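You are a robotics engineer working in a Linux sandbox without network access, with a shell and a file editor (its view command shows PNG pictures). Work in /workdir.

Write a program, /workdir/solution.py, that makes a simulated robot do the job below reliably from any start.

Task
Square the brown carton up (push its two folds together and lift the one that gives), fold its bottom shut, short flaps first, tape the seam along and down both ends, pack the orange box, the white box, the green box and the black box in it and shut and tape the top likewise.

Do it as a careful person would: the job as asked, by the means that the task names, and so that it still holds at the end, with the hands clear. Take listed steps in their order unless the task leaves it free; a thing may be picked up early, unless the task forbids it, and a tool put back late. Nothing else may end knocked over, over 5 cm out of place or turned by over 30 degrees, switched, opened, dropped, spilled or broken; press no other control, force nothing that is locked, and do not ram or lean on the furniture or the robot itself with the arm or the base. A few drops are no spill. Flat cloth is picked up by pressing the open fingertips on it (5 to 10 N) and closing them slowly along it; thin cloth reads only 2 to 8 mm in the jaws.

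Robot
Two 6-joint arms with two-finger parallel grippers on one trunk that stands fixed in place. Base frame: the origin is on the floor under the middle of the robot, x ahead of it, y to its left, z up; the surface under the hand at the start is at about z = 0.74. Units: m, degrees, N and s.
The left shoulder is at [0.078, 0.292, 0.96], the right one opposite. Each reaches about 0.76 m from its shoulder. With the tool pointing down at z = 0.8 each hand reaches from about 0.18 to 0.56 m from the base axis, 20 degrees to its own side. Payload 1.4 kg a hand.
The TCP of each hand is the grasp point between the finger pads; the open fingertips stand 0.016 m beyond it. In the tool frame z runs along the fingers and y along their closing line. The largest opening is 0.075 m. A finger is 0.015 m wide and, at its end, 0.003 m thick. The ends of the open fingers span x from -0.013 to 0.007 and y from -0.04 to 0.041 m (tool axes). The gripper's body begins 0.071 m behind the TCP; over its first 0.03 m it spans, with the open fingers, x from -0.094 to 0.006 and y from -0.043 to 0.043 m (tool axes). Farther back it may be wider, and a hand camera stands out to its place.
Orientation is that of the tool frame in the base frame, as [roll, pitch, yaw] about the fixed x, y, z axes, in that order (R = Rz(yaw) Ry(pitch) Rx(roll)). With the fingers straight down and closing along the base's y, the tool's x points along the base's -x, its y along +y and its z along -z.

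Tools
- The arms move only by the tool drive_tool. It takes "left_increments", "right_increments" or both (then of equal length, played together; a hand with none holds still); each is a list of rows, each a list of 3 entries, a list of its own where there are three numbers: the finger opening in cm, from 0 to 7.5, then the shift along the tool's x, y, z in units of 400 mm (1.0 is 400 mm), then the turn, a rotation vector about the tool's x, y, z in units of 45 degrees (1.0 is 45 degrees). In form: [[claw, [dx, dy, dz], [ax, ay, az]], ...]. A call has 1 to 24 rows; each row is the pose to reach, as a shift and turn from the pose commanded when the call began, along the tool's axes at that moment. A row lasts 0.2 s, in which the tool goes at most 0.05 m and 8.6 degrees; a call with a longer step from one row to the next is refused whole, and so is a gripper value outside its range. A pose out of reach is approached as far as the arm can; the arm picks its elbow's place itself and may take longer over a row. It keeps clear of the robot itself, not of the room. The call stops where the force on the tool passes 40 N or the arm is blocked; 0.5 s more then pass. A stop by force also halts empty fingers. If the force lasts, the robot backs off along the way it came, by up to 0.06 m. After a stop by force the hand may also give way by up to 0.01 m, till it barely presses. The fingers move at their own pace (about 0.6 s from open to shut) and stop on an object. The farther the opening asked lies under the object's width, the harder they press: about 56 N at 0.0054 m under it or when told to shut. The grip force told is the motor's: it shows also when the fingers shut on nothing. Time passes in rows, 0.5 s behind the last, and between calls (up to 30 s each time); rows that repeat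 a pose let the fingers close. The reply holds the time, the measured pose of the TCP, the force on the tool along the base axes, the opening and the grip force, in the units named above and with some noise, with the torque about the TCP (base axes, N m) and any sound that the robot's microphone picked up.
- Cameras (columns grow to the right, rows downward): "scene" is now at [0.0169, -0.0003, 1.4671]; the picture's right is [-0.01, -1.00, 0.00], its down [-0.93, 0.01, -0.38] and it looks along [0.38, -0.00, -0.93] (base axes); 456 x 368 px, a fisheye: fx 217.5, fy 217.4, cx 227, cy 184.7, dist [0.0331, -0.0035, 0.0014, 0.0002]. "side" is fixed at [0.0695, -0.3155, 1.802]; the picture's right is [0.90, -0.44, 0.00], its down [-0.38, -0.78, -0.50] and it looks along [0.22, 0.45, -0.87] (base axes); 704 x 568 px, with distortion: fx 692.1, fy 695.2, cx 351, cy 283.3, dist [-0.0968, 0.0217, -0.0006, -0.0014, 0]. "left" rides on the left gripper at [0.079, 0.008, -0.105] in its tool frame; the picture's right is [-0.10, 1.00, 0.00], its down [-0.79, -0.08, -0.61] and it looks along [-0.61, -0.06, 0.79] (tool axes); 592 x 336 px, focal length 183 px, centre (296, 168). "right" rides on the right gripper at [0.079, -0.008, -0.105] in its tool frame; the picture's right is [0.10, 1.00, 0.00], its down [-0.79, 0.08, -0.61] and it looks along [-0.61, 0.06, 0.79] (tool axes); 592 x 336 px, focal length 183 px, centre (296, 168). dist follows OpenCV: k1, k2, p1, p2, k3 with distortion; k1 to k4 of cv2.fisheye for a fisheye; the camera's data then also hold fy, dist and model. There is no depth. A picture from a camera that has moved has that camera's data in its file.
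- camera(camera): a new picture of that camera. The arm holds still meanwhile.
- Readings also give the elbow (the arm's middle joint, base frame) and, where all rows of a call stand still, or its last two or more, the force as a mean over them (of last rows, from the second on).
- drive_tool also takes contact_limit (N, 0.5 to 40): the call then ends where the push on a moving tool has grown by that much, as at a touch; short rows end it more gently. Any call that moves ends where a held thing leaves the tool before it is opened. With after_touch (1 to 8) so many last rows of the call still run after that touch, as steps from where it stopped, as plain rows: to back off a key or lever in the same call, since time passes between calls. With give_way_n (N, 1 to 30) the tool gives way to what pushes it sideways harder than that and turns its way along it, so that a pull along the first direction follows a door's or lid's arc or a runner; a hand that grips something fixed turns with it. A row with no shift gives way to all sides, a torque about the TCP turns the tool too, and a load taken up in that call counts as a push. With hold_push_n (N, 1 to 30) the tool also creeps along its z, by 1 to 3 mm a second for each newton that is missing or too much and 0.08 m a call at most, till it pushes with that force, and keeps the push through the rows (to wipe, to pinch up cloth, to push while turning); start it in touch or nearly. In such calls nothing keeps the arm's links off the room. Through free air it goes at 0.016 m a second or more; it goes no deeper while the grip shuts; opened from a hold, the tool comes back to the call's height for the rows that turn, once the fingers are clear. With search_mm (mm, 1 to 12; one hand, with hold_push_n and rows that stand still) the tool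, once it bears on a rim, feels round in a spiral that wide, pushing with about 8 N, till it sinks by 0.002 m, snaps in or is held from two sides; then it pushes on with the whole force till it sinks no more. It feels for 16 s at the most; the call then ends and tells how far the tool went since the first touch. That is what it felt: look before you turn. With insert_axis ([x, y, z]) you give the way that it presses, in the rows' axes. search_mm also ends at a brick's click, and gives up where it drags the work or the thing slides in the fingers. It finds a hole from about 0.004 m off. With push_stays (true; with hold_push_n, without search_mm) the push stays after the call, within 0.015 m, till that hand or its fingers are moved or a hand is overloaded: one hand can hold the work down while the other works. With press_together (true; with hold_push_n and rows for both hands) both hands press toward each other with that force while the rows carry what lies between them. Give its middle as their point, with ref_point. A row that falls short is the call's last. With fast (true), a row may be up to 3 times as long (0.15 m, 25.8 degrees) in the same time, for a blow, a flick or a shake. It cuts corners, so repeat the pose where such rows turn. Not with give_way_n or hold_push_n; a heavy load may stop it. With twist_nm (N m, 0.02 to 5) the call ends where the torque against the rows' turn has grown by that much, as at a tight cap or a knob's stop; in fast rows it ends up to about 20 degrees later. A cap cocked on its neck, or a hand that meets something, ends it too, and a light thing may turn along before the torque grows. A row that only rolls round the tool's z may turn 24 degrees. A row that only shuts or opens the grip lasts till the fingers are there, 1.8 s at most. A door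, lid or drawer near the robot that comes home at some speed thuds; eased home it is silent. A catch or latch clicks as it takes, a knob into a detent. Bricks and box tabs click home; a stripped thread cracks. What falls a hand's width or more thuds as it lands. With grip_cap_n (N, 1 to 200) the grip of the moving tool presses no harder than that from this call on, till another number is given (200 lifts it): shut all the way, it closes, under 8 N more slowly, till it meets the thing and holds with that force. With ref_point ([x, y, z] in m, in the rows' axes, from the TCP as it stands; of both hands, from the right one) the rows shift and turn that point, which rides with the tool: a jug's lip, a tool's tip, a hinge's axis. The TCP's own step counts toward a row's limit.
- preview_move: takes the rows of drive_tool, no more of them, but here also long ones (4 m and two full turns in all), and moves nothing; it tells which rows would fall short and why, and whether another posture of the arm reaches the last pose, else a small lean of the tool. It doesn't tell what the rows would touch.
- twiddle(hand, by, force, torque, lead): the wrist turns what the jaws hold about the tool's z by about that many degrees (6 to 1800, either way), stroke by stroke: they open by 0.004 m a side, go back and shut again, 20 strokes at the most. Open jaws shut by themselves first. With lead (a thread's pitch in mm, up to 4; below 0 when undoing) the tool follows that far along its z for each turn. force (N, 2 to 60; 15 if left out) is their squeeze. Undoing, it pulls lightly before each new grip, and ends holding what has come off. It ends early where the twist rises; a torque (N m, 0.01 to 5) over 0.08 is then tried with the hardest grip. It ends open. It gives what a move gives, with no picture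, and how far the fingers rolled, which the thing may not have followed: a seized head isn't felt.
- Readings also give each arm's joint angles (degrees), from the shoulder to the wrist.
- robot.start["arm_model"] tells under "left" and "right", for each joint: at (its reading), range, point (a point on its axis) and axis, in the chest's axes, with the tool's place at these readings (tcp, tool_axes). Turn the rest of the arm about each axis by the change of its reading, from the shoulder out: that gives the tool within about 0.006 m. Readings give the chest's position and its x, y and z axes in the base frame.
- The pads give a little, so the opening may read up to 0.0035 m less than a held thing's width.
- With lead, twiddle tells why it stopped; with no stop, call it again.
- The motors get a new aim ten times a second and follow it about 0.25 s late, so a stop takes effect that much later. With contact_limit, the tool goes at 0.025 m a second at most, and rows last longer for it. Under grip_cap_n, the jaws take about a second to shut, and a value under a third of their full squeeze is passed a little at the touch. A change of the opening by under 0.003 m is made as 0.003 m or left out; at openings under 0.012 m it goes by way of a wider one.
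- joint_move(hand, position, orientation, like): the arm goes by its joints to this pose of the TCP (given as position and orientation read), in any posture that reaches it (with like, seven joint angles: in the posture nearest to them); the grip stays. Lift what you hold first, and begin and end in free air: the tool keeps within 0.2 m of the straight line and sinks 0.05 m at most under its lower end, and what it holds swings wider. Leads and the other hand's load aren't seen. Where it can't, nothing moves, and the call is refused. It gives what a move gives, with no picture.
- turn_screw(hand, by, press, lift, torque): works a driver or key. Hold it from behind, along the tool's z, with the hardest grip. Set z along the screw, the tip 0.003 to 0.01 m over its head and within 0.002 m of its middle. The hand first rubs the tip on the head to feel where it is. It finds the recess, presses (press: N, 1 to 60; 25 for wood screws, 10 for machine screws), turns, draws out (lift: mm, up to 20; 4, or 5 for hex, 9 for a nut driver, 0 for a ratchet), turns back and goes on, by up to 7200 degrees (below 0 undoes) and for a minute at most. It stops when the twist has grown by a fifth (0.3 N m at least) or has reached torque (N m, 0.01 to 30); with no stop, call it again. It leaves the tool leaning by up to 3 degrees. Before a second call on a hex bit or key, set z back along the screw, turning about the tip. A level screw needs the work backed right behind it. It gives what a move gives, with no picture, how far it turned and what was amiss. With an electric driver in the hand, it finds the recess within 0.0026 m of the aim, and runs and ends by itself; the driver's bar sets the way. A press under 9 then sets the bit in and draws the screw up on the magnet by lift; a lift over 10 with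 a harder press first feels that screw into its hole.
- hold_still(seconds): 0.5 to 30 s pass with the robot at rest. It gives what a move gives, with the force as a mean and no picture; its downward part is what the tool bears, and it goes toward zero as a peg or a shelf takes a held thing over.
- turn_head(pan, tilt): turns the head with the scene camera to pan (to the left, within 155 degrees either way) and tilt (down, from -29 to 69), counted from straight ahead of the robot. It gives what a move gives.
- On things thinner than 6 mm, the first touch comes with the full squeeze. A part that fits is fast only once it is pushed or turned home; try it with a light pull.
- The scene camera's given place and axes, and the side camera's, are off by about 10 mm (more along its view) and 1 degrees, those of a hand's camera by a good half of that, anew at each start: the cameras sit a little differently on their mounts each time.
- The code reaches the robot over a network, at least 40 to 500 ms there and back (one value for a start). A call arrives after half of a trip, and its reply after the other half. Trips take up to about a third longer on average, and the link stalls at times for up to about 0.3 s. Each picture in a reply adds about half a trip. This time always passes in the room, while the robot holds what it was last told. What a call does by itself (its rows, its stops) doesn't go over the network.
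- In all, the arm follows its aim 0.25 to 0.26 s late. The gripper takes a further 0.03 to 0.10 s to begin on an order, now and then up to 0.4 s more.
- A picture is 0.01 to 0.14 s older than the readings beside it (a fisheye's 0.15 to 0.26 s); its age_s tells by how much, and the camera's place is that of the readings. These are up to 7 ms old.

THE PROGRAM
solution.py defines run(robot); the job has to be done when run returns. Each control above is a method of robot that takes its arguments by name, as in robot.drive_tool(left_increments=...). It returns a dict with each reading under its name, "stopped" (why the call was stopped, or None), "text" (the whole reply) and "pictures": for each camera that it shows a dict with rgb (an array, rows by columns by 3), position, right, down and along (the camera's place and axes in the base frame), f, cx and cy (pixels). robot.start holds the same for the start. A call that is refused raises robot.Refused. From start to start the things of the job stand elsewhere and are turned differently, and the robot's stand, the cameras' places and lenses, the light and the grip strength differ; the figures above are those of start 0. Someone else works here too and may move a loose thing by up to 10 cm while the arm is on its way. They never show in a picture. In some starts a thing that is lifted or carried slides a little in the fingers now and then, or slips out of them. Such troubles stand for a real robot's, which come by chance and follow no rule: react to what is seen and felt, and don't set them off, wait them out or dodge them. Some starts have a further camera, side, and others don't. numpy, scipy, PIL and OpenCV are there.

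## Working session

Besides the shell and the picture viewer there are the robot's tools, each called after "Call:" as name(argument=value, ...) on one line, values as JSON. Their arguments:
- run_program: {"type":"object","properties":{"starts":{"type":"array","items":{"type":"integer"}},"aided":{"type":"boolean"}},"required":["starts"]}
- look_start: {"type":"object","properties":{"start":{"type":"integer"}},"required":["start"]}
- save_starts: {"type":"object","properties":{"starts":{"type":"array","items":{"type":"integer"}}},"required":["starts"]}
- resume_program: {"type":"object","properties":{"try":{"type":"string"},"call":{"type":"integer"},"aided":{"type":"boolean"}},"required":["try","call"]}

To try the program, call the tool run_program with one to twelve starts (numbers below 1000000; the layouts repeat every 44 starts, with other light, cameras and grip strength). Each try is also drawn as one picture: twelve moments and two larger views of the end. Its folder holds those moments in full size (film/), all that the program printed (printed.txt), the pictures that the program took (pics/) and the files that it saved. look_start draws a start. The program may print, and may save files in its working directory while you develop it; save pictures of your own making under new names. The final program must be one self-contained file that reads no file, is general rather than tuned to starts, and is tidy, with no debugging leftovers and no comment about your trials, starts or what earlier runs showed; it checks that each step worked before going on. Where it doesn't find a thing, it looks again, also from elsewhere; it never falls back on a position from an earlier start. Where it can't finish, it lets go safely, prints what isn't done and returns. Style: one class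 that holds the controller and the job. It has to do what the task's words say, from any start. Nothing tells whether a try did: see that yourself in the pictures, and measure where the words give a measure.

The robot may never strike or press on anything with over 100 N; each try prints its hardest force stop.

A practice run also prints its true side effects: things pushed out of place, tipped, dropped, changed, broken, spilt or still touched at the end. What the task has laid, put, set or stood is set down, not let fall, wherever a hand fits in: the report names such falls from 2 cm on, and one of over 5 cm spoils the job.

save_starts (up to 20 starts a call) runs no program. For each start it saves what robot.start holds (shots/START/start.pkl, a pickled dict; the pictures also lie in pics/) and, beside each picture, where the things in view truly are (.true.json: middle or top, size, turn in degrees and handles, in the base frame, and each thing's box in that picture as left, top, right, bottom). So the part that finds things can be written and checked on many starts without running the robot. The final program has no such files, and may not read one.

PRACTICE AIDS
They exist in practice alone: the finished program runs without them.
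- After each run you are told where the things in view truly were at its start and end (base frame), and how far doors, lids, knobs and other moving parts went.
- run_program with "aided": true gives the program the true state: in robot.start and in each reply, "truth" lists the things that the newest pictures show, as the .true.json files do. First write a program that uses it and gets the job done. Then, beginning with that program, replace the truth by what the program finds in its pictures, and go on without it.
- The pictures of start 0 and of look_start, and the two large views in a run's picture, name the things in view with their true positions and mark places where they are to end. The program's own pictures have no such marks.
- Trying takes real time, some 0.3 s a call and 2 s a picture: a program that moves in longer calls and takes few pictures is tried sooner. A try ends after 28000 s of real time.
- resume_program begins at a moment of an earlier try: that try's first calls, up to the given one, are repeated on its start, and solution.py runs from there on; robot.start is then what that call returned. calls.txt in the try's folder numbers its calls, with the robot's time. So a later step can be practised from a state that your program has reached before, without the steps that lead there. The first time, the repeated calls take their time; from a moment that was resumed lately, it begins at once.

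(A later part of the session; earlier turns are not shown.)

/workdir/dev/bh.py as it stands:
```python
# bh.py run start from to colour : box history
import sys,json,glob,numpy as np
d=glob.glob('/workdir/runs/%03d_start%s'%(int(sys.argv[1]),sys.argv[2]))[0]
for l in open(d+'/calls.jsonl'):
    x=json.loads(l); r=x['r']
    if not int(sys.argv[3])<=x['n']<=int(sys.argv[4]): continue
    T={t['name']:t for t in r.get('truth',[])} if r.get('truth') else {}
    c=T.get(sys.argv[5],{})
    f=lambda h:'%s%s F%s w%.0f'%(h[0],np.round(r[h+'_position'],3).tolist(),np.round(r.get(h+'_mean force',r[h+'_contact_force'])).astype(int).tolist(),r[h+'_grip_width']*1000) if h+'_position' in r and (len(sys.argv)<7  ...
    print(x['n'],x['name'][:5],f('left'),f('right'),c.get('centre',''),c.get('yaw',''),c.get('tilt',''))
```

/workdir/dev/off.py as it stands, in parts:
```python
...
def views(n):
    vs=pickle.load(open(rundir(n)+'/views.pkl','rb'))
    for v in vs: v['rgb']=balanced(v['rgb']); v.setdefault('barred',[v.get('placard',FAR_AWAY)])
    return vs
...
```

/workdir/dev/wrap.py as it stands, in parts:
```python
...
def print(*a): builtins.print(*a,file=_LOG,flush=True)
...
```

```bash
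cd /workdir; cat src/f_boxes.py
```

```text
    # ---- The boxes. A box's place is its (x, y, yaw, underside). ----

    def find_row(self, view):
        """Places for the boxes side by side, on a bare stretch of the bench to the right of the mat."""
        places = level_grid(0.36, -0.48, TABLE, 80, 0.005)
        bare = is_colour(cv2.blur(sample(view['rgb'], project(view, places)), (3, 3)), 'grey')
        free = (cv2.blur(bare.astype(np.float32), (79, 25)) > 0.99) & (np.abs(places[..., 0] - 0.36) < 0.07)
        if not free.any():
            raise Failure('there is no room for the boxes')
        x, y, _ = min(places[free], key=lambda place: 3 * abs(place[0] - 0.41) + abs(place[1] + 0.42))
        return [vec(x, y + 0.115 - 0.08 * i, 0, TABLE) for i in range(len(BOXES))]

    def find_box(self, colour, view, guess, reach, turn=90):
        """A box's place in a picture, within some reach of a guess, or None."""
        beyond_gun = (0.5, self.gun_home[1] + 0.6, 0, TABLE), np.ones(3)
        view = dict(view, barred=[self.placard, self.gap, beyond_gun, ((*self.gun_place, TABLE), GUN - 0.08)])
        sizes = [BOX] + [BOX_ON_SIDE] * (colour in self.dropped)
        found, score = max((fit_box(view, colour, guess, reach, turn, size) for size in sizes), key=lambda fit: fit[1])
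        if score < (0.62 if colour == 'white' else 0.48):
            return None
        on_flat = self.flat is not None and covers(bounds(self.solids), found)
        return vec(*found[:2], guess[2] + wrap(found[2] - guess[2], 180), TABLE + on_flat * FLAT[2])

    def find_boxes(self, colours):
        """Finds boxes, by preference near where they were last."""
        def find(colour, view):
            last = self.boxes.get(colour)
            searches = [(vec(0.48, -0.03, 0, TABLE), 0.32)] if last is None else [(last, 0.14), (last, 0.22)]
            found = (self.find_box(colour, view, *where) for where in searches)
            return next((place for place in found if place is not None), None)
        view = self.look('scene')
        for colour in colours:
            place = find(colour, view)
            self.boxes[colour] = self.seek(colour + ' box', functools.partial(find, colour)) if place is None else place

    def take_stock(self):
        """Finds the things on the bench, and chooses where the boxes are to wait and where the carton is to stand."""
        view = self.look('scene')
        self.placard, self.gap = find_placard(view), find_gap(view)
        tote, score = locate(view, functools.partial(box_solids, size=TOTE), 'blue', (0.5, -0.32, 0), 0.15, 10)
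        self.find_flat()
        self.find_gun()
        self.gun_home = self.gun_place
        self.find_boxes(BOXES)
        self.fixtures = [self.placard, CHEST_PLATE] + rims(*tote, TOTE) * int(score > 0.4)
        self.row = self.find_row(view)
        y = np.clip(-0.04, self.gun_home[1] - 0.47, max(self.gun_home[1] - 0.36, -0.1))
        self.spot = vec(0.382, y, np.interp(y, (-0.1, -0.04), (18, 25)))

    def obstacles(self, without):
        things = [(place, BOX) for colour, place in self.boxes.items() if colour != without]
        return things + self.fixtures + [((*self.gun_place, TABLE), GUN), bounds(self.solids)]

    def strain(self, hand, poses, opening, obstacles):
        """A cost for poses that lie near the end of the arm's range or near obstacles; infinite if they can't be had."""
        q = np.array([self.joints_for(hand, pose)[0] for pose in [(poses[0][0] + 0.052 * Z, poses[0][1]), *poses]])
        margin, bend = min((q - RANGES[:, 0]).min(), (RANGES[:, 1] - q).min()), q[:, 2].min() - self.LEAST_BEND
        if margin < 0.5 or bend < 0 or (gap := min(clearance(pose, opening, obstacles) for pose in poses)) < 0.001:
            return np.inf
        return max(1 - margin / 8, 0) * 3 + max(1 - bend / 12, 0) ** 2 * 25 + max(0.008 - gap, 0) * 400

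    def at_box(self, box, tilt, lean=0, back=0, height=0.014):
        """The pose of a hand that holds a box across, with its fingertips some way back from the box's middle."""
        frame = rot(Z, box[2])
        return tip_at(vec(*box[:2], box[3] + height) - back * frame[:, 0], frame @ rot(Y, -tilt) @ rot(X, lean) @ DOWN)

    def at_leaning_box(self, box, size, lean, *hold):
        """The same for a box that leans to its right (or left, if negative) on a lower edge."""
        (position, axes), frame = self.at_box(box, *hold), rot(Z, box[2])
        edge, turn = vec(*box[:2], box[3]) - np.sign(lean) * size[1] / 2 * frame[:, 1], rot(frame[:, 0], lean)
        return edge + turn @ (position - edge), turn @ axes

    def plan_grasps(self, colour, hands):
        """Yields (cost, action) for the ways of picking a box up and moving it."""
        obstacles, tilts = self.obstacles(colour), range(-16 if self.boxes[colour][0] < 0.5 else 0, 53, 4)
        for hand, end, lean, tilt, back in itertools.product(hands, (0, 180), (0, -8, 8, -16, 16), tilts,
                                                             (0, 0.012, 0.024, 0.034)):
            box = self.boxes[colour] + (0, 0, end, 0)
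            hold = tilt, lean, back - 0.0002 * abs(tilt), 0.014 + 0.001 * max(tilt - 44, 0)
            cost = abs(tilt) / 50 + abs(lean) / 5 + 60 * back + (hand == LEFT)
            yield (cost + self.strain(hand, [self.at_box(box, *hold)], 0.066, obstacles),
                   functools.partial(self.move_box, colour, hand, box, *hold))

    def plan_turns(self, colour, hands):
        """Yields (cost, action) for the ways of drawing a box's near end round till it points at a hand."""
        (x, y, yaw, base), obstacles = self.boxes[colour], self.obstacles(colour)
        for hand, lap, tilt, rolled, play in itertools.product(hands, (0, -180, 180), range(10, 62, 4), (0, 1), (1, 0.3)):
            way = vec(x, y) - arm_base(hand)[:2]
            askew = wrap(yaw - bearing(way), 180) + lap
            if 12 < abs(askew) < 115 and np.linalg.norm(way) + 0.021 * np.cos(np.radians(askew)) < 0.716:
                frame, side = rot(Z, bearing(way) + askew), np.sign(askew)
                pivot = vec(x, y, base + BOX[2] - 0.01) + 0.021 * frame[:, 0]
                axes = facing(hand, 0, tilt, bearing(way), 90 * rolled * side * SIDE[hand])
                overhang, poses = 0.01 * np.tan(np.radians(tilt + 14 * rolled)), []
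                for turn, gap in [(0, 0.006)] + [(turn, 0) for turn in np.linspace(0, askew - 5 * side, 8)]:
                    out = BOX[1] / 2 + 0.006 + play * (gap + overhang * abs(np.sin(np.radians(askew - turn))))
                    poses.append((*tip_on(pivot + rot(Z, -turn) @ frame @ (-0.047, -side * out, 0), axes), 0))
                cost = tilt / 30 + abs(askew) / 60 + 20 * np.linalg.norm(way) + 5 - 8 * play
                yield cost + self.strain(hand, poses, 0, obstacles), functools.partial(self.nudge_box, hand, poses)

    def plan_sweeps(self, colour, hands):
        """Yields (cost, action) for the ways of sweeping a box with the edge of the fingers toward the other arm."""
        (x, y, yaw, base), obstacles = self.boxes[colour], self.obstacles(colour)
        for hand, sweep, tilt, beyond in itertools.product(hands, (10, 6), range(52, 68, 2), np.arange(0.02, -0.012, -0.006)):
            pivot, side = arm_base(hand) * (1, 1, 0), SIDE[hand]
            way = vec(x, y, 0) - pivot
            end = pivot + rot(Z, -side * sweep) @ way
            gain = np.linalg.norm(way) - np.linalg.norm((end - arm_base(OTHER[hand]))[:2])
            if gain > 0.025 and not any(covers(obstacle, np.linspace(pivot + way, end, 4)[1:], 0.045).any()
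                                        for obstacle in obstacles):
                out, poses = np.abs(rot(Z, yaw - bearing(way))[1]) @ BOX / 2 + 0.008, []
                for turn, gap in [(0, 0.012), *((turn, 0) for turn in np.linspace(0, sweep, 4)), (sweep, 0.012)]:
                    heading = bearing(way) - side * turn
                    point = pivot + rot(Z, heading) @ (np.linalg.norm(way) + beyond, side * (out + gap), base + 0.018)
                    poses.append((*tip_at(point, facing(hand, 0, tilt, heading - 5 * side, 90)), 0))
                yield (25 - sweep / 3 - 300 * beyond + self.strain(hand, poses, 0, obstacles),
                       functools.partial(self.nudge_box, hand, poses))

    def above(self, hand, pose):
        """A pose high over another, from which the hand can swing clear of what lies on the bench."""
        return self.reaching(hand, lambda axes: (pose[0] + 0.12 * Z - 0.06 * pose[1][:, 2] * (1, 1, 0), axes), pose[1])

    def descend(self, hand, pose, gap):
        """Comes down from above to a pose, with a stop a gap short of it to get the position right."""
        self.move(**{hand: (pose[0] + (gap + 0.025) * Z, pose[1])})
        self.settle(**{hand: (pose[0] + gap * Z, pose[1])}, tolerance=0.002, tries=2)
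        self.move(**{hand: pose}, step=0.007, hold=1)

    def withdraw(self, hand):
        self.move(**{hand: [self.shifted(hand, 0.05 * Z), self.above(hand, self.aim[hand])]}, step=0.03)

    def nudge_box(self, hand, poses):
        self.swing(**{hand: (*self.above(hand, poses[0]), 0)})
        self.descend(hand, poses[0], 0.018)
        self.move(**{hand: poses}, step=0.005, hold=1)
        self.withdraw(hand)

    def holds_box(self, hand, *sizes):
        return any(abs(self.opening(hand) - size[1] + 0.001) < 0.005 for size in sizes or (BOX, BOX_ON_SIDE))

    def pick_box(self, colour, hand, box, *hold):
        """Picks a box up, after a last look at it from close by; tells if the hand holds it."""
        self.swing(**{hand: (*self.above(hand, self.at_box(box, *hold)), 6.6)}, hold=2)
        seen = self.find_box(colour, self.look(hand), box, 0.03, 20)
        if seen is None or np.linalg.norm(seen[:2] - box[:2]) > 0.015 + 0.01 * (colour in self.dropped):
            return False
        position, axes = self.at_box(seen, *hold)
        self.descend(hand, self.reaching(hand, functools.partial(tip_at, position + axes @ TIP), axes, 3, 4), 0.027)
        if self.tip(hand)[2] < box[3] + hold[3] + 0.009:
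            self.grip(hand, 0)
            if self.holds_box(hand):
                self.move(**{hand: self.shifted(hand, 0.07 * Z - 0.06 * (seen[0] - 0.4) * X)}, step=0.025)
                return True
            self.grip(hand, OPEN)
        self.withdraw(hand)
        return False

    def set_box_down(self, colour, hand, places, tilt, back, height):
        """Carries the held box, low and on the near side of the bench, to the best of some places and sets it down.

        One that was picked up on its side is set down leaning so far that it tips onto its face.
        """
        def pose_for(place, lean):
            across = np.sign(lean) * rot(Z, place[2])[:2, 1]
            box = place + (*(BOX[1] + BOX[2]) / 2 * across, 0, -0.001)
            return self.at_leaning_box(box, BOX_ON_SIDE, lean, tilt, 0, back, height)

        def merit(choice):
            pose = pose_for(*choice)
            return min(self.margin(hand, pose) / 20, clearance(pose, 0.062, self.obstacles(colour)) / 0.01)
        place, lean = max(itertools.product(places, [0] if self.holds_box(hand, BOX) else [-46, 46]), key=merit)
        position, axes = pose_for(place, lean)
        if self.flat is not None and self.tip(hand)[0] > 0.5:
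            near = vec(position[0], np.clip(position[1], -0.14, 0.14), position[2] + 0.075)
            self.swing(**{hand: self.reaching(hand, lambda axes: (near, axes), axes)})
        self.move(**{hand: (position + 0.075 * Z, axes)})
        self.release_box(hand, (position, axes))
        self.boxes[colour] = place.copy() if lean else place
        if not lean:
            self.dropped.discard(colour)

    def release_box(self, hand, pose):
        self.descend(hand, pose, 0.012)
        flat = self.holds_box(hand, BOX)
        self.grip(hand, 6.2 if flat else 4.6, 3)
        if not flat:
            self.move(**{hand: self.shifted(hand, -0.05 * pose[1][:, 2])}, step=0.01)
        self.withdraw(hand)

    def note_drop(self, colour, hand):
        self.boxes[colour] = vec(*self.tip(hand)[:2], 0, TABLE)
        self.dropped.add(colour)

    def move_box(self, colour, hand, box, tilt, lean, *hold):
        """Takes a box to the row, or to the top of the flat carton if it needs a better grasp."""
        if hand == RIGHT and tilt < 38 or self.flat is None:
            places = [slot for slot in self.row if all(np.linalg.norm(slot[:2] - other[:2]) > 0.06
                                                       for name, other in self.boxes.items() if name != colour)]
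        else:
            frame, room = rot(Z, self.flat[2])[:2, :2], FLAT[:2] / 2 - 0.055
            relay = self.flat[:2] + frame @ np.clip(((0.38, -0.02) - self.flat[:2]) @ frame, -room, room)
            places = [vec(*relay, yaw, TABLE + FLAT[2]) for yaw in range(-40, 31, 10)]
        try:
            if self.pick_box(colour, hand, box, tilt, lean, *hold):
                self.set_box_down(colour, hand, places or self.row, tilt, *hold)
        except Stopped:
            if self.holds_box(hand):
                self.lower(hand, 0.2, 6, 0.005)
            self.note_drop(colour, hand)
            self.grip(hand, OPEN)
            self.back_off(hand)

    def line_boxes_up(self, colours=BOXES, hands=HANDS):
        """Clears boxes off the mat into a row on the right, within reach for packing."""
        def first(planner, colours, *hands):
            return cheapest(plan for colour in colours for plan in planner(colour, *hands))
        for _ in range(6 * len(colours)):
            waiting = [colour for colour in colours if not any(self.boxes[colour] is slot for slot in self.row)]
            if not waiting:
                return
            self.find_boxes(waiting)
            relayed = [colour for colour in waiting if self.boxes[colour][3] > TABLE or self.boxes[colour][1] < -0.25]
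            plans = [first(self.plan_grasps, relayed, [RIGHT]) or first(self.plan_grasps, waiting, hands)]
            if not plans[0] or plans[0][0] > 10:
                plans += [first(self.plan_turns, waiting, hands), first(self.plan_sweeps, waiting, hands)]
            if not any(plans):
                raise Failure(f'the {waiting[0]} box is out of reach')
            cheapest(filter(None, plans))[1]()
            self.park(*HANDS)
        raise Failure('the boxes could not be lined up')

    # ---- Packing ----

    # Where the boxes go in the carton: along it, the height under them, and how far they lean as they are let go.
    BERTHS = ((-0.061, 0.009, 18), (0.008, 0.007, 0), (-0.063, 0.044, 19), (-0.003, 0.039, 0))
    PACKING_HOLD = (10, 0, 0.015, 0.019)

    def at_berth(self, carton, along, base, lean):
        """The right hand's pose for a box that lies across the carton, leaning on its far edge."""
        x, y, _ = placed(vec(along, -0.012, 0), *carton)
        return self.at_leaning_box(vec(x, y, bearing(carton[1][:, 1]), TABLE + base), BOX, lean, *self.PACKING_HOLD)

    def over_flaps(self, position, axes):
        return self.reaching(RIGHT, lambda axes: (vec(*position[:2], TABLE + 0.24), axes), axes, 3)

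    def stow_box(self, carton, berth):
        """Lowers the held box between the open flaps and lets it go where it touches down."""
        frame, (position, axes) = carton[1], self.at_berth(carton, *berth)
        inward = 0.001 * berth[2] * frame[:, 0]
        over = self.over_flaps(position + inward, axes)
        beside = placed(vec(-0.08, -0.185, 0), *carton)
        self.move(right=self.reaching(RIGHT, lambda axes: (vec(*beside[:2], TABLE + 0.115), axes), axes), hold=1)
        self.move(right=[self.over_flaps(beside, axes), over], hold=2)
        self.confirm_carton()
        self.move(right=(position + inward + 0.055 * Z, axes), step=0.02)
        self.settle(right=(position + inward / 3 + 0.04 * Z, axes), tolerance=0.002, tries=2)
        self.move(right=(position + 0.014 * Z, axes), step=0.01)
        self.lower(RIGHT, 0.021, 5)
        if not self.holds_box(RIGHT, BOX) or self.pose(RIGHT)[0][2] > position[2] + 0.014:
            raise Failure('a box did not go into its place')
        self.grip(RIGHT, 5.5, 3)
        self.move(right=[self.shifted(RIGHT, -0.04 * axes[:, 2]), (over[0] - 0.05 * Z, over[1])], step=0.015, hold=1)
        self.confirm_carton()

    def push_home(self, carton, base):
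        """Pushes the box that lies at some height in the near half of the carton up to the near wall."""
        def finger(along, rise=0):
            point = carton[0] * (1, 1, 0) + carton[1] @ (along, -0.018, TABLE + max(base + BOX[2] / 2, 0.033) + rise)
            return (*tip_at(point, self.at_berth(carton, 0, 0, 15)[1]), 0)
        over, home = (*self.over_flaps(*finger(0.03)[:2]), 0), BOX[1] - LENGTH / 2 + 0.003
        self.swing(right=over)
        self.move(right=finger(0.005, 0.04), step=0.025)
        self.move(right=[finger(-0.005), finger(home)], step=0.008, hold=1)
        self.move(right=[finger(home + 0.015, 0.005), over], step=0.025)

    def lies_in_carton(self, colour):
        """Looks for a box; one that was let go over the carton and shows nowhere else is taken to be in it."""
        try:
            self.find_boxes([colour])
        except Failure:
            if not covers(bounds(self.solids), self.boxes[colour]):
                raise
        return covers(bounds(self.solids), self.boxes[colour])

    def lengthwise(self, colour):
        """A box's place, and the pose of the right hand that takes it there for packing."""
        box = vec(*self.boxes[colour][:2], wrap(self.boxes[colour][2], 180), TABLE)
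        return box, self.at_box(box, *self.PACKING_HOLD)

    def bring_back(self, colour, carton):
        """Takes a box that has strayed back to the row, after getting the carton out of the way if need be."""
        if not cheapest(self.plan_grasps(colour, [RIGHT])):
            self.slide_carton((*carton[0][:2], bearing(carton[1][:, 0])), self.spot + 0.05 * Y, WIDTH, 0.072)
            self.find_carton(upright, ALL_UP)
        self.line_boxes_up([colour], [RIGHT])
        self.find_boxes([colour])

    def load_box(self, colour, carton, berth):
        """Takes a box into the carton, or back to where it lay if it doesn't go in."""
        box, pose = self.lengthwise(colour)
        try:
            picked = self.pick_box(colour, RIGHT, box, *self.PACKING_HOLD)
            if picked:
                self.stow_box(carton, berth)
        except Failure:
            if self.holds_box(RIGHT):
                self.back_off(RIGHT)
                self.swing(right=self.above(RIGHT, pose))
                self.release_box(RIGHT, pose)
            self.note_drop(colour, RIGHT)
            raise
        if not picked:
            raise Failure(f'the {colour} box was missed')

    def pack_box(self, colour, berth):
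        carton = self.place_carton(upright, ALL_UP)
        if colour in self.boxes and not self.lies_in_carton(colour):
            if colour in self.dropped or self.strain(RIGHT, self.lengthwise(colour)[1:], 0.066, self.obstacles(colour)) > 2.5:
                self.bring_back(colour, carton)
                carton = self.place_carton(upright, ALL_UP)
            self.load_box(colour, carton, berth)
        self.boxes.pop(colour, None)
        if berth[2]:
            self.push_home(carton, berth[1])
        self.park(RIGHT)
```

```bash
cd /workdir; grep -a -n "mark\|MARK" runs/090_start1045/log.txt | head -30; sed -n '1,5p' runs/090_start1045/log.txt | cut -c1-200; grep -a -n "#45[0-9] \|#46[0-9] \|#44[0-9] " runs/090_start1045/log.txt | cut -c1-240 | head -70
```

```text
4:== MARK calibrated call 35 t=77
6:== MARK stock call 39 t=77
14:== MARK lined call 160 t=321
21:== MARK squared call 202 t=426
26:== MARK stood call 214 t=455
37:== MARK bottom call 251 t=548
49:== MARK held call 287 t=617
52:== MARK down call 328 t=684
58:== MARK tape1 call 350 t=734
67:== MARK over call 370 t=782
74:== MARK orange call 405 t=848
80:== MARK white call 433 t=899
87:== MARK green call 468 t=965
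   carton [ 0.36   0.079  0.291 -0.298] 0.98 
   carton [ 0.36   0.079  0.294 -0.297] 0.97 
   calib [2425 2264]
== MARK calibrated call 35 t=77
   carton [ 0.357  0.072  0.016 -0.09 ] 0.94 
```

```bash
cd /workdir; python3 dev/bh.py 90 1045 440 520 "black box" r | cut -c1-200 | head -90; cat src/g_job.py
```

```text
440 drive  r[0.369, -0.383, 0.799] F[-1, 0, 0] w66 [0.387, -0.463, 0.757] 180.0 0
441 drive  r[0.368, -0.384, 0.774] F[0, 0, 2] w66 [0.387, -0.463, 0.757] 180.0 0
442 drive  r[0.368, -0.384, 0.774] F[-1, 0, 3] w46 [0.387, -0.463, 0.757] 180.0 0
443 drive  r[0.373, -0.386, 0.839] F[0, 0, -2] w46 [0.387, -0.463, 0.757] 180.0 0
444 drive  r[0.384, -0.243, 0.853] F[-2, -1, 0] w46 [0.387, -0.463, 0.757] 180.0 0
445 drive  r[0.361, -0.088, 0.981] F[-2, -1, -2] w46 [0.387, -0.463, 0.757] 180.0 0
446 camer   [0.387, -0.463, 0.757] 180.0 0
447 drive  r[0.364, -0.086, 0.88] F[-3, -2, -1] w46 [0.387, -0.463, 0.757] 180.0 0
448 drive  r[0.35, -0.093, 0.863] F[2, 2, -1] w46 [0.387, -0.463, 0.757] 180.0 0
449 drive  r[0.351, -0.09, 0.864] F[2, 2, -1] w46 [0.387, -0.463, 0.757] 180.0 0
450 drive  r[0.344, -0.094, 0.841] F[1, 0, 0] w46 [0.387, -0.463, 0.757] 180.0 0
451 drive  r[0.346, -0.093, 0.837] F[0, -1, 1] w46 [0.387, -0.463, 0.757] 180.0 0
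452 drive  r[0.345, -0.093, 0.834] F[0, -1, 0] w46 [0.387, -0.463, 0.757] 180.0 0
453 drive  r[0.345, -0.093, 0.83] F[0, -1, 0] w46 [0.387, -0.463, 0.757] 180.0 0
454 drive  r[0.345, -0.093, 0.828] F[0, -1, 0] w46 [0.387, -0.463, 0.757] 180.0 0
455 drive  r[0.345, -0.094, 0.824] F[0, 0, 0] w46 [0.387, -0.463, 0.757] 180.0 0
456 drive  r[0.345, -0.094, 0.822] F[-1, -1, 1] w46 [0.387, -0.463, 0.757] 180.0 0
457 drive  r[0.344, -0.093, 0.82] F[2, 0, 6] w46 [0.387, -0.463, 0.757] 180.0 0
458 drive  r[0.344, -0.093, 0.821] F[0, 0, 1] w55 [0.387, -0.463, 0.757] 180.0 0
459 drive  r[0.359, -0.087, 0.928] F[1, 1, -1] w55 [0.387, -0.463, 0.757] 180.0 0
460 camer   [0.387, -0.463, 0.757] 180.0 0
461 camer   [0.387, -0.463, 0.757] 180.0 0
462 drive  r[0.418, -0.05, 0.981] F[-2, -1, -1] w0 [0.387, -0.463, 0.757] 180.0 0
463 drive  r[0.394, -0.062, 0.86] F[-1, 0, 1] w0 [0.387, -0.463, 0.757] 180.0 0
464 drive  r[0.351, -0.082, 0.814] F[2, 2, 0] w0 [0.387, -0.463, 0.757] 180.0 0
465 drive  r[0.417, -0.05, 0.976] F[0, 0, -1] w0 [0.387, -0.463, 0.757] 180.0 0
466 camer   [0.387, -0.463, 0.757] 180.0 0
467 drive  r[0.182, -0.516, 1.016] F[0, -1, 1] w0 [0.387, -0.463, 0.757] 180.0 0
468 drive  r[0.162, -0.519, 1.014] F[0, -1, 0] w0 [0.387, -0.463, 0.757] 180.0 0
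469 camer   [0.387, -0.463, 0.757] 180.0 0
470 camer   [0.387, -0.463, 0.757] 180.0 0
471 camer   [0.387, -0.463, 0.757] 180.0 0
472 camer   [0.387, -0.463, 0.757] 180.0 0
473 camer   [0.387, -0.463, 0.757] 180.0 0
474 drive  r[0.518, -0.741, 0.887] F[-3, 3, 0] w66 [0.387, -0.463, 0.757] 180.0 0
475 camer   [0.387, -0.463, 0.757] 180.0 0
476 drive  r[0.165, -0.525, 1.014] F[1, -2, 1] w66 [0.387, -0.463, 0.757] 180.0 0
477 camer   [0.387, -0.463, 0.757] 180.0 0
478 drive  r[0.496, -0.749, 0.887] F[-2, 3, 0] w66 [0.387, -0.463, 0.757] 180.0 0
479 camer   [0.387, -0.463, 0.757] 180.0 0
480 drive  r[0.164, -0.524, 1.014] F[0, -2, 1] w66 [0.387, -0.463, 0.757] 180.0 0
481 camer   [0.387, -0.463, 0.757] 180.0 0
482 drive  r[0.528, -0.736, 0.887] F[-3, 3, 0] w66 [0.387, -0.463, 0.757] 180.0 0
483 camer   [0.387, -0.463, 0.757] 180.0 0
484 drive  r[0.165, -0.526, 1.014] F[0, -1, 1] w66 [0.387, -0.463, 0.757] 180.0 0
485 camer   [0.387, -0.463, 0.757] 180.0 0
486 drive  r[0.524, -0.73, 0.887] F[-3, 3, 0] w66 [0.387, -0.463, 0.757] 180.0 0
487 camer   [0.387, -0.463, 0.757] 180.0 0
488 drive  r[0.164, -0.525, 1.014] F[2, -2, 0] w66 [0.387, -0.463, 0.757] 180.0 0
489 camer   [0.387, -0.463, 0.757] 180.0 0
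490 drive  r[0.523, -0.732, 0.887] F[-3, 3, 0] w66 [0.387, -0.463, 0.757] 180.0 0
491 camer   [0.387, -0.463, 0.757] 180.0 0
492 drive  r[0.165, -0.524, 1.013] F[0, -2, 0] w66 [0.387, -0.463, 0.757] 180.0 0
493 camer   [0.387, -0.463, 0.757] 180.0 0
494 drive  r[0.53, -0.723, 0.887] F[-3, 3, 0] w66 [0.387, -0.463, 0.757] 180.0 0
495 camer   [0.387, -0.463, 0.757] 180.0 0
496 drive  r[0.164, -0.524, 1.015] F[0, -1, 1] w66 [0.387, -0.463, 0.757] 180.0 0
497 drive  r[0.164, -0.522, 1.014] F[1, -1, 1] w66 [0.387, -0.463, 0.757] 180.0 0
498 drive  r[0.163, -0.52, 1.032] F[0, -1, -1] w66 [0.387, -0.463, 0.757] 180.0 0
499 drive  r[0.162, -0.518, 1.032] F[1, 0, -2] w66 [0.387, -0.463, 0.757] 180.0 0
500 drive  r[0.16, -0.521, 1.031] F[0, 1, -2] w66 [0.387, -0.463, 0.757] 180.0 0
501 drive  r[0.16, -0.522, 1.031] F[0, 1, -1] w66 [0.387, -0.463, 0.757] 180.0 0
502 drive  r[0.158, -0.525, 1.03] F[-1, 1, -2] w66 [0.387, -0.463, 0.757] 180.0 0
503 drive  r[0.158, -0.526, 1.03] F[0, 1, -1] w66 [0.387, -0.463, 0.757] 180.0 0
504 drive  r[0.156, -0.53, 1.028] F[-1, 2, -1] w66 [0.387, -0.463, 0.757] 180.0 0
505 drive  r[0.156, -0.531, 1.029] F[0, 2, -2] w66 [0.387, -0.463, 0.757] 180.0 0
506 drive  r[0.154, -0.549, 1.027] F[0, 2, -1] w66 [0.387, -0.463, 0.757] 180.0 0
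507 joint  r[0.154, -0.55, 1.028] F[0, 3, -1] w66 [0.387, -0.463, 0.757] 180.0 0
508 joint  r[0.155, -0.55, 1.028] F[0, 2, -2] w66 [0.387, -0.463, 0.757] 180.0 0
509 drive  r[0.163, -0.519, 1.015] F[0, -2, 0] w66 [0.387, -0.463, 0.757] 180.0 0
510 drive  r[0.163, -0.52, 1.015] F[0, -3, 1] w66 [0.387, -0.463, 0.757] 180.0 0
511 camer   [0.387, -0.463, 0.757] 180.0 0
512 camer   [0.387, -0.463, 0.757] 180.0 0
513 camer   [0.387, -0.463, 0.757] 180.0 0
514 drive  r[0.541, -0.711, 0.888] F[-4, 3, 0] w66 [0.387, -0.463, 0.757] 180.0 0
515 camer   [0.387, -0.463, 0.757] 180.0 0
516 drive  r[0.166, -0.524, 1.016] F[1, -1, 1] w66 [0.387, -0.463, 0.757] 180.0 0
517 camer   [0.387, -0.463, 0.757] 180.0 0
518 drive  r[0.537, -0.722, 0.888] F[-3, 2, 0] w66 [0.387, -0.463, 0.757] 180.0 0
519 camer   [0.387, -0.463, 0.757] 180.0 0
520 drive  r[0.164, -0.524, 1.015] F[3, -1, 2] w66 [0.387, -0.463, 0.757] 180.0 0
    # ---- The job ----

    def let_go(self):
        """Sets down what the hands hold and takes them clear."""
        gun_aloft = self.burden[LEFT] and self.holds_gun() and self.pose(LEFT)[0][2] > TABLE + 0.06
        if not gun_aloft:
            self.burden[LEFT] = None
            for hand in HANDS:
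                if self.claw[hand] == 0 and self.opening(hand) > 0.002:
                    with contextlib.suppress(Stopped):
                        self.lower(hand, 0.25, 5, 0.005)
                    self.grip(hand, self.opening(hand) * 100 + 1.2)
        self.back_off(*HANDS)
        self.park(RIGHT)
        if gun_aloft:
            self.put_gun_down()
        self.park(LEFT)

    def attempt(self, step):
        """Carries out a step, again from its beginning if it fails; tells the last failure, or None."""
        mishaps = Failure, self.robot.Refused, ValueError, IndexError, cv2.error
        for _ in range(6):
            try:
                return step()
            except mishaps as error:
                failure = error
                with contextlib.suppress(*mishaps):
                    self.let_go()
        return failure

    def steps(self):
        return [('calibrating the arms', self.calibrate),
                ('finding the things', self.take_stock),
                ('clearing the boxes off the mat', self.line_boxes_up),
                ('squaring the carton up', self.square_up),
                ('standing it on end', self.stand_up),
                ('folding the bottom shut', self.fold_bottom),
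                ('taping the bottom', functools.partial(self.tape_seam, on_flaps)),
                ('turning the carton over', self.turn_over),
                *((f'packing the {colour} box', functools.partial(self.pack_box, colour, berth))
                  for colour, berth in zip(BOXES, self.BERTHS)),
                ('folding the top shut', self.fold_top),
                ('taping the top', functools.partial(self.tape_seam, upright)),
                ('putting the tape gun back', lambda: self.shift_gun(self.gun_home))]

    def run(self):
        steps = self.steps()
        for i, (_, step) in enumerate(steps):
            if failure := self.attempt(step):
                print(f'Stopped, as {failure}. Not done: ' + ', '.join(name for name, _ in steps[i:]) + '.')
                return
        print('The carton is packed, and shut and taped at both ends.')
```

```bash
cd /workdir; cat dev/off.py | head -60; ls runs/090_start1045/ runs/090_start1045/pics | head -20; sed -n '85,100p' runs/090_start1045/log.txt | cut -c1-200; grep -n "def fit_box" -A48 src/a_geo.py; grep -n "def is_colour" -B22 -A22 src/a_geo.py
```

```text
# offline: exec the sources
import glob,pickle,sys,json
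sys.path.insert(0,'/workdir/dev')
exec(''.join(open(f).read() for f in sorted(glob.glob('/workdir/src/[a-y]_*.py'))))
np.set_printoptions(precision=4,suppress=True,linewidth=220)
from tr import truth,flat_true
def save(p,im): cv2.imwrite(p,np.ascontiguousarray(np.clip(im,0,255).astype(np.uint8)[:,:,::-1]))
class Fake:
    def __init__(s,st): s.start=pickle.load(open(f'/workdir/shots/{st}/start.pkl','rb'))
    def camera(s,camera): return s.start
def rundir(n): return glob.glob('/workdir/runs/'+('%03d_start%d'%n if isinstance(n,tuple) else f'{int(n):03d}_*'))[0]
def views(n):
    vs=pickle.load(open(rundir(n)+'/views.pkl','rb'))
    for v in vs: v['rgb']=balanced(v['rgb']); v.setdefault('barred',[v.get('placard',FAR_AWAY)])
    return vs
def state(n,call=None):
    f=open(rundir(n)+'/states.pkl','rb'); got=None
    try:
        while True:
            x=pickle.load(f)
            if call is None or x['n']==call or x['step']==call: got=x
    except EOFError: pass
    b=CartonPacker(Fake(int(rundir(n).split('start')[1])%44)); vars(b).update(got['vars']); return b
def draw(view,solids,k=2,colour=None,reach=3):
    im=view['rgb'].copy(); im[view['clear']==0]=im[view['clear']==0]*0.6+(60,0,60)
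    im=cv2.resize(im,None,fx=k,fy=k,interpolation=cv2.INTER_CUBIC)
    if solids:
        w,n=outline(view,solids); px=project(view,w@np.concatenate(solids))
        off=find_edges(view,px,n,colour,reach) if colour and len(px) else np.zeros(len(px))
        for p,o in zip(px,off):
            cv2.circle(im,tuple(np.rint(((p+0.5)*k-0.5)*8).astype(int)),8,(255,255,0) if abs(o)<1.2 else (255,0,0),-1,shift=3)
    return im
def tile(ims,c):
    h=max(i.shape[0] for i in ims); w=max(i.shape[1] for i in ims); r=-(-len(ims)//c); W=np.zeros((r*h,c*w,3),np.float32)
    for k,i in enumerate(ims): W[k//c*h:k//c*h+i.shape[0],k%c*w:k%c*w+i.shape[1]]=i
    return W
def remask(b,v):
    if v['camera'] in HANDS:
        h=v['camera']; sol=[block((0.1, y, 0.86), (0.16, y + 0.1, 0.9)) for y in np.arange(-0.4, 0.35, 0.1)]+[placed(s,*forward(h,v['joints'])) for s in hand_solids(0.075)[:3]]
    else: sol=[block((0.1, y, 0.86), (0.16, y + 0.1, 0.9)) for y in np.arange(-0.4, 0.35, 0.1)]
    v['clear']=v['clear']&(255-cv2.dilate(shadow(v,sol),np.ones((9,9),np.uint8)))

def cviews(r):
    b=state(r); return b,[b.corrected(v,b.arm_errors.get(v['camera']),b.mount_errors[v['camera']]) for v in views(r)]
def unfold(carton,vnear,vlid,vfar,k=1):
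    c,F=carton; ys=np.arange(0.075,-0.075,-0.001/k); e,t=LENGTH/2+CARD,HINGES[0]+CARD/2; out=[]
    for v,pts in ((vnear,[(-e,z) for z in np.arange(-0.05,t,0.001/k)]),(vlid,[(x,t) for x in np.arange(-e,e,0.001/k)]),(vfar,[(e,z) for z in np.arange(t,-0.05,-0.001/k)])):
        P=np.array([[(x,y,z) for x,z in pts] for y in ys]); out+=[sample(v['rgb'],project(v,placed(P,c,F))),np.zeros((len(ys),2,3),np.float32)]
    return np.hstack(out)
runs/090_start1045/:
calls.jsonl
calls.txt
film
film.png
log.txt
pics
printed.txt
solution.py
states.pkl
views.pkl

runs/090_start1045/pics:
000_left.json
000_left.png
000_right.json
000_right.png
000_scene.json
000_scene.png
000_side.json
   in carton ('orange', [-60, -13, 7], 0, 0) ('white', [8, -13, 6], 1, 5) ('green', [-57, -11, 41], 2, 0)
   in carton ('orange', [-60, -13, 7], 0, 0) ('white', [8, -13, 6], 1, 4) ('green', [-69, -10, 41], -3, 0)
== MARK green call 468 t=965
   carton [ 0.379 -0.046 24.298  3.171] 0.98 {'upper': (0, 0, 0, 0)}
   unseen black scene
   unseen black scene
   unseen black scene
   see black scene [  72. -165.   89.] 1.00 
   BRING BACK
   unseen black scene
   unseen black scene
   see black scene [ 211. -312.   -9.] 1.00 
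   unseen black right
   pick black right [ 52.    -16.      0.024   0.022] 0.0661 False
   see black scene [ 192. -310.   -2.] 1.00 
   see black right [ 202. -323.    0.] 1.00 
482:def fit_box(view, colour, guess, reach, turn, size=BOX):
483-    """The (x, y, yaw) of a box within some reach and turn of a guess, and a score.
484-
485-    The print is filtered out first. The white box stands out by its top only. Several exposures are tried:
486-    black has to be parted from its shadow, orange pales in bright light, and a hand's picture may be unbalanced.
487-    """
488-    shape = functools.partial(box_solids, base=guess[3], size=size)
489-    plain = cv2.morphologyEx(view['rgb'], cv2.MORPH_CLOSE if colour == 'white' else cv2.MORPH_OPEN,
490-                             np.ones((7, 7) if view['camera'] in HANDS else (3, 3)))
491-    gains = {'black': (1, 1.25, 1.5), 'white': (1, 0.85, 1.2) if view['camera'] in HANDS else (1,),
492-             'orange': np.float32([(1, 1, 1), (1.08, 1, 1), (1.16, 1, 1)])}
493-    views = [dict(view, rgb=plain * gain) for gain in gains.get(colour, (1,))]
494-    cores = [slice(1)] * (colour == 'white') + [slice(2)] * (colour != 'white' or size is not BOX)
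495-    rough, score, view, core = max(((*locate(view, shape, colour, guess, reach, turn, core), view, core)
496-                                    for view in views for core in cores), key=lambda found: found[1])
497-    return fit_outline(lambda x: (shape(*x)[core], [view]), rough, (0.01, 0.01, 20), colour, (3, 2, 2, 1.5))[0], score
498-
499-
500-def fit_carton(view, shape, guess, reach, turn):
501-    """The (x, y, yaw, skew) near a guess of the carton whose solids are shape(x, y, yaw, skew), and a score up to 1."""
502-    rough, cover = search(view, shape, 'brown', guess, reach, guess[2] + np.arange(-turn, turn + 1, 3))
503-    place, [(points, matched)] = fit_outline(lambda x: (shape(*x), [view]), (*rough, 0), (0.02, 0.02, 5, 4), 'brown',
504-                                             (7, 5, 3, 2))
505-    return place, matched / max(points, 20) * (cover > 0.5)
506-
507-
508-def tape_cover(view, carton, spots):
509-    """The share of some (x, z) in the seam's plane at which the carton is more orange than to either side."""
510-    points = np.array([[(x, y, z) for y in (-0.044, -0.01, 0.01, 0.044)] for x, z in spots])
511-    rgb = sample(cv2.blur(view['rgb'], (3, 3)), project(view, placed(points, *carton)))
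512-    tint = np.log((rgb[..., 0] + 3) / (rgb[..., 2] + 3))
513-    return np.mean(tint[:, 1:3].min(1) > np.maximum(tint[:, ::3].max(1), 0.3) + 0.08)
514-
515-
292-    hub = np.array([vec(0.055, -0.042, 0.02) + rot(Z, angle) @ (0.0365 * X) for angle in range(204, 340, 22)])
293-    return [placed(solid, vec(x, y, TABLE + GUN[2] / 2), rot(Z, yaw))
294-            for solid in (block((-0.132, -0.027, -0.022), (-0.036, -0.007, 0.004)), hub)]
295-
296-
297-def project(view, points):
298-    """Where points of the base frame lie in a picture."""
299-    local = (points - view['position']) @ view['axes']
300-    if view.get('model') == 'fisheye':
301-        radius = np.hypot(local[..., 0], local[..., 1]) + 1e-9
302-        angle = np.arctan2(radius, local[..., 2])
303-        scale = angle * np.polyval([*view['dist'][::-1], 1], angle ** 2) / radius
304-    else:
305-        scale = 1 / np.maximum(local[..., 2], 0.004)
306-    return local[..., :2] * scale[..., None] * (view['f'], view.get('fy', view['f'])) + (view['cx'], view['cy'])
307-
308-
309-def sample(image, pixels):
310-    pixels = pixels.astype(np.float32)
311-    return cv2.remap(image, pixels[..., 0], pixels[..., 1], cv2.INTER_LINEAR)
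312-
313-
314:def is_colour(rgb, colour):
315-    logs = np.log(rgb + (40.0 if colour == 'black' else 3.0))
316-    values = (logs[..., 0] - logs[..., 1], logs[..., 1] - logs[..., 2], rgb.max(-1))
317-    return np.all([(low <= value) & (value <= high) for value, (low, high) in zip(values, COLOURS[colour])], axis=0)
318-
319-
320-def balanced(rgb):
321-    """A picture with its exposure and colour cast taken out by the look of the bench mat, if that is in it."""
322-    mat = rgb[is_colour(rgb, 'mat')]
323-    gain = MAT / np.median(mat, axis=0) if len(mat) > 1500 else 1
324-    return np.where(rgb.min(-1, keepdims=True) > 236, 255, np.minimum(rgb * gain, 255)).astype(np.float32)
325-
326-
327-def shadow(view, solids):
328-    """The mask of the pixels that solids cover."""
329-    mask = np.zeros(view['rgb'].shape[:2], np.uint8)
330-    for solid in solids:
331-        if ((solid - view['position']) @ view['axes'][:, 2]).max() > 0.01:
332-            hull = cv2.convexHull(np.rint(project(view, solid) * 16).astype(np.int32))
333-            cv2.fillConvexPoly(mask, hull, 255, shift=4)
334-    return mask
335-
336-
```

```bash
cd /workdir; cat > /tmp/v.py <<'E'
exec(open('/workdir/dev/off.py').read())
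vs=views((90,1045))
print([(i,v.get('n',v.get('call')),v['camera']) for i,v in enumerate(vs)][-110:-55])
print(vs[0].keys())
E
python3 /tmp/v.py; sed -n '1,75p' src/a_geo.py
```

```text
[(57, 342, 'scene'), (58, 346, 'left'), (59, 347, 'right'), (60, 351, 'scene'), (61, 352, 'scene'), (62, 355, 'scene'), (63, 370, 'scene'), (64, 371, 'scene'), (65, 372, 'scene'), (66, 374, 'right'), (67, 383, 'scene'), (68, 397, 'scene'), (69, 398, 'right'), (70, 403, 'right'), (71, 406, 'scene'), (72, 407, 'scene'), (73, 409, 'right'), (74, 418, 'scene'), (75, 430, 'scene'), (76, 431, 'right'), (77, 434, 'scene'), (78, 435, 'scene'), (79, 437, 'right'), (80, 446, 'scene'), (81, 460, 'scene'), (82, 461, 'right'), (83, 466, 'right'), (84, 469, 'scene'), (85, 470, 'scene'), (86, 471, 'scene'), (87, 472, 'scene'), (88, 473, 'scene'), (89, 475, 'right'), (90, 477, 'scene'), (91, 479, 'right'), (92, 481, 'scene'), (93, 483, 'right'), (94, 485, 'scene'), (95, 487, 'right'), (96, 489, 'scene'), (97, 491, 'right'), (98, 493, 'scene'), (99, 495, 'right'), (100, 511, 'scene'), (101, 512, 'scene'), (102, 513, 'scene'), (103, 515, 'right'), (104, 517, 'scene'), (105, 519, 'right'), (106, 521, 'scene'), (107, 523, 'right'), (108, 525, 'scene'), (109, 527, 'right'), (110, 529, 'scene'), (111, 531, 'right')]
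dict_keys(['position', 'right', 'down', 'along', 'f', 'cx', 'cy', 'fy', 'dist', 'model', 'age_s', 'rgb', 'camera', 'reported', 'joints', 'barred', 'axes', 'clear', 'n', 'truth', 'why'])
"""Makes up a flat carton, tapes its bottom, packs four boxes and shuts and tapes its top.

Lengths are in metres and angles in degrees. A pose is a pair (position, rotation matrix) in the
base frame. A solid is the array of corners of a convex body.
"""
import contextlib
import functools
import itertools

import cv2
import numpy as np
from scipy.ndimage import gaussian_filter1d
from scipy.spatial.transform import Rotation
from scipy.stats import siegelslopes

LEFT, RIGHT = HANDS = ('left', 'right')
SIDE, OTHER = {LEFT: 1, RIGHT: -1}, {LEFT: RIGHT, RIGHT: LEFT}
X, Y, Z = np.eye(3)
DOWN = np.diag([-1.0, 1.0, -1.0])
TABLE = 0.74

# The arms: joint ranges, link lengths, and how far each joint yields (degrees per N m).
RANGES = np.array([[-148, 173], [-88, 118], [2, 175], [-88, 88], [2, 178], [-118, 118]], float)
SHOULDER, UPPER_ARM, WRIST = 0.02, 0.264, 0.0741
FOREARM = np.array([-0.06, 0, 0.245])
TOOL = np.array([0.044, 0, 0.1663])
YIELD = np.array([0.17, 0.17, 0.17, 5.05, 5.05, 5.05])
FLEX = 0.00025
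TIP = np.array([-0.002, 0, 0.016])
OPEN = 7.5
CHEST_PLATE = (-0.335, 0, 0, 0.83), np.array([1, 1, 0.08])
FAR_AWAY = (2, 0, 0, TABLE), np.ones(3)

# The carton's inside, the half heights of its walls, its flaps and its card; the boxes.
LENGTH, WIDTH, FLAP, CARD = 0.19, 0.13, 0.065, 0.004
HALF_FLAT = (LENGTH + WIDTH) / 2
HINGES = (0.0465, 0.042, 0.0465, 0.042)
ALL_UP, HALF_IN, SHORT_IN = (0, 0, 0, 0), (0, 58, 0, 58), (0, 95, 0, 95)
CREASED, SHUT = (52, 95, 52, 95), (90, 95, 90, 95)
FLAT = np.array([0.223, 0.328, 0.01])
BOX, BOX_ON_SIDE = np.array([0.072, 0.048, 0.034]), np.array([0.072, 0.034, 0.048])
BOXES = ('orange', 'white', 'green', 'black')
TOTE = np.array([0.19, 0.19, 0.042])

# The tape gun's frame has x from the handle to the nose and z up as it lies; it is drawn along toward -y.
ROLLER, ROLLER_RADIUS = np.array([0.1415, -0.0505, 0.003]), 0.012
SEAM = [(x, HINGES[0] + CARD / 2) for x in np.linspace(-0.085, 0.085, 18)]
ROLLER_WAY = (LENGTH / 2 + CARD + ROLLER_RADIUS, HINGES[0] + CARD / 2 + ROLLER_RADIUS)
GUN = np.array([0.307, 0.125, 0.058])
GUN_MIDDLE, GUN_WEIGHT = np.array([0.03, 0, 0]), 4.5

# For each colour: the range of log(r/g), of log(g/b) and of the brightest channel, and the mix of
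# channels that sets it off best from the bench.
MAT = np.array([93, 145, 184])
COLOURS = {
    'mat': ((-0.7, -0.28), (-0.45, -0.08), (110, 255), None),
    'brown': ((0.06, 0.36), (0.13, 0.55), (45, 255), (1, 0, -1)),
    'orange': ((0.36, 1.0), (0.15, 1.6), (60, 255), (1, 0, -1)),
    'green': ((-2.5, -0.25), (0.1, 1.2), (30, 255), (0, 1, -1)),
    'white': ((-0.12, 0.1), (-0.1, 0.1), (190, 255), (1, 0, 0)),
    'black': ((-0.2, 0.1), (-0.2, 0.1), (0, 100), (0, 0, -1)),
    'grey': ((-0.14, 0.06), (-0.1, 0.07), (78, 210), None),
    'blue': ((-2.0, -0.3), (-2.5, -0.7), (70, 255), None),
    'red': ((0.4, 3.0), (-0.3, 0.2), (70, 255), (1, -0.5, -0.5)),
}


class Failure(RuntimeError):
    """A step of the job that could not be done."""


class Stopped(Failure):
    """A move that the robot ended early."""
```

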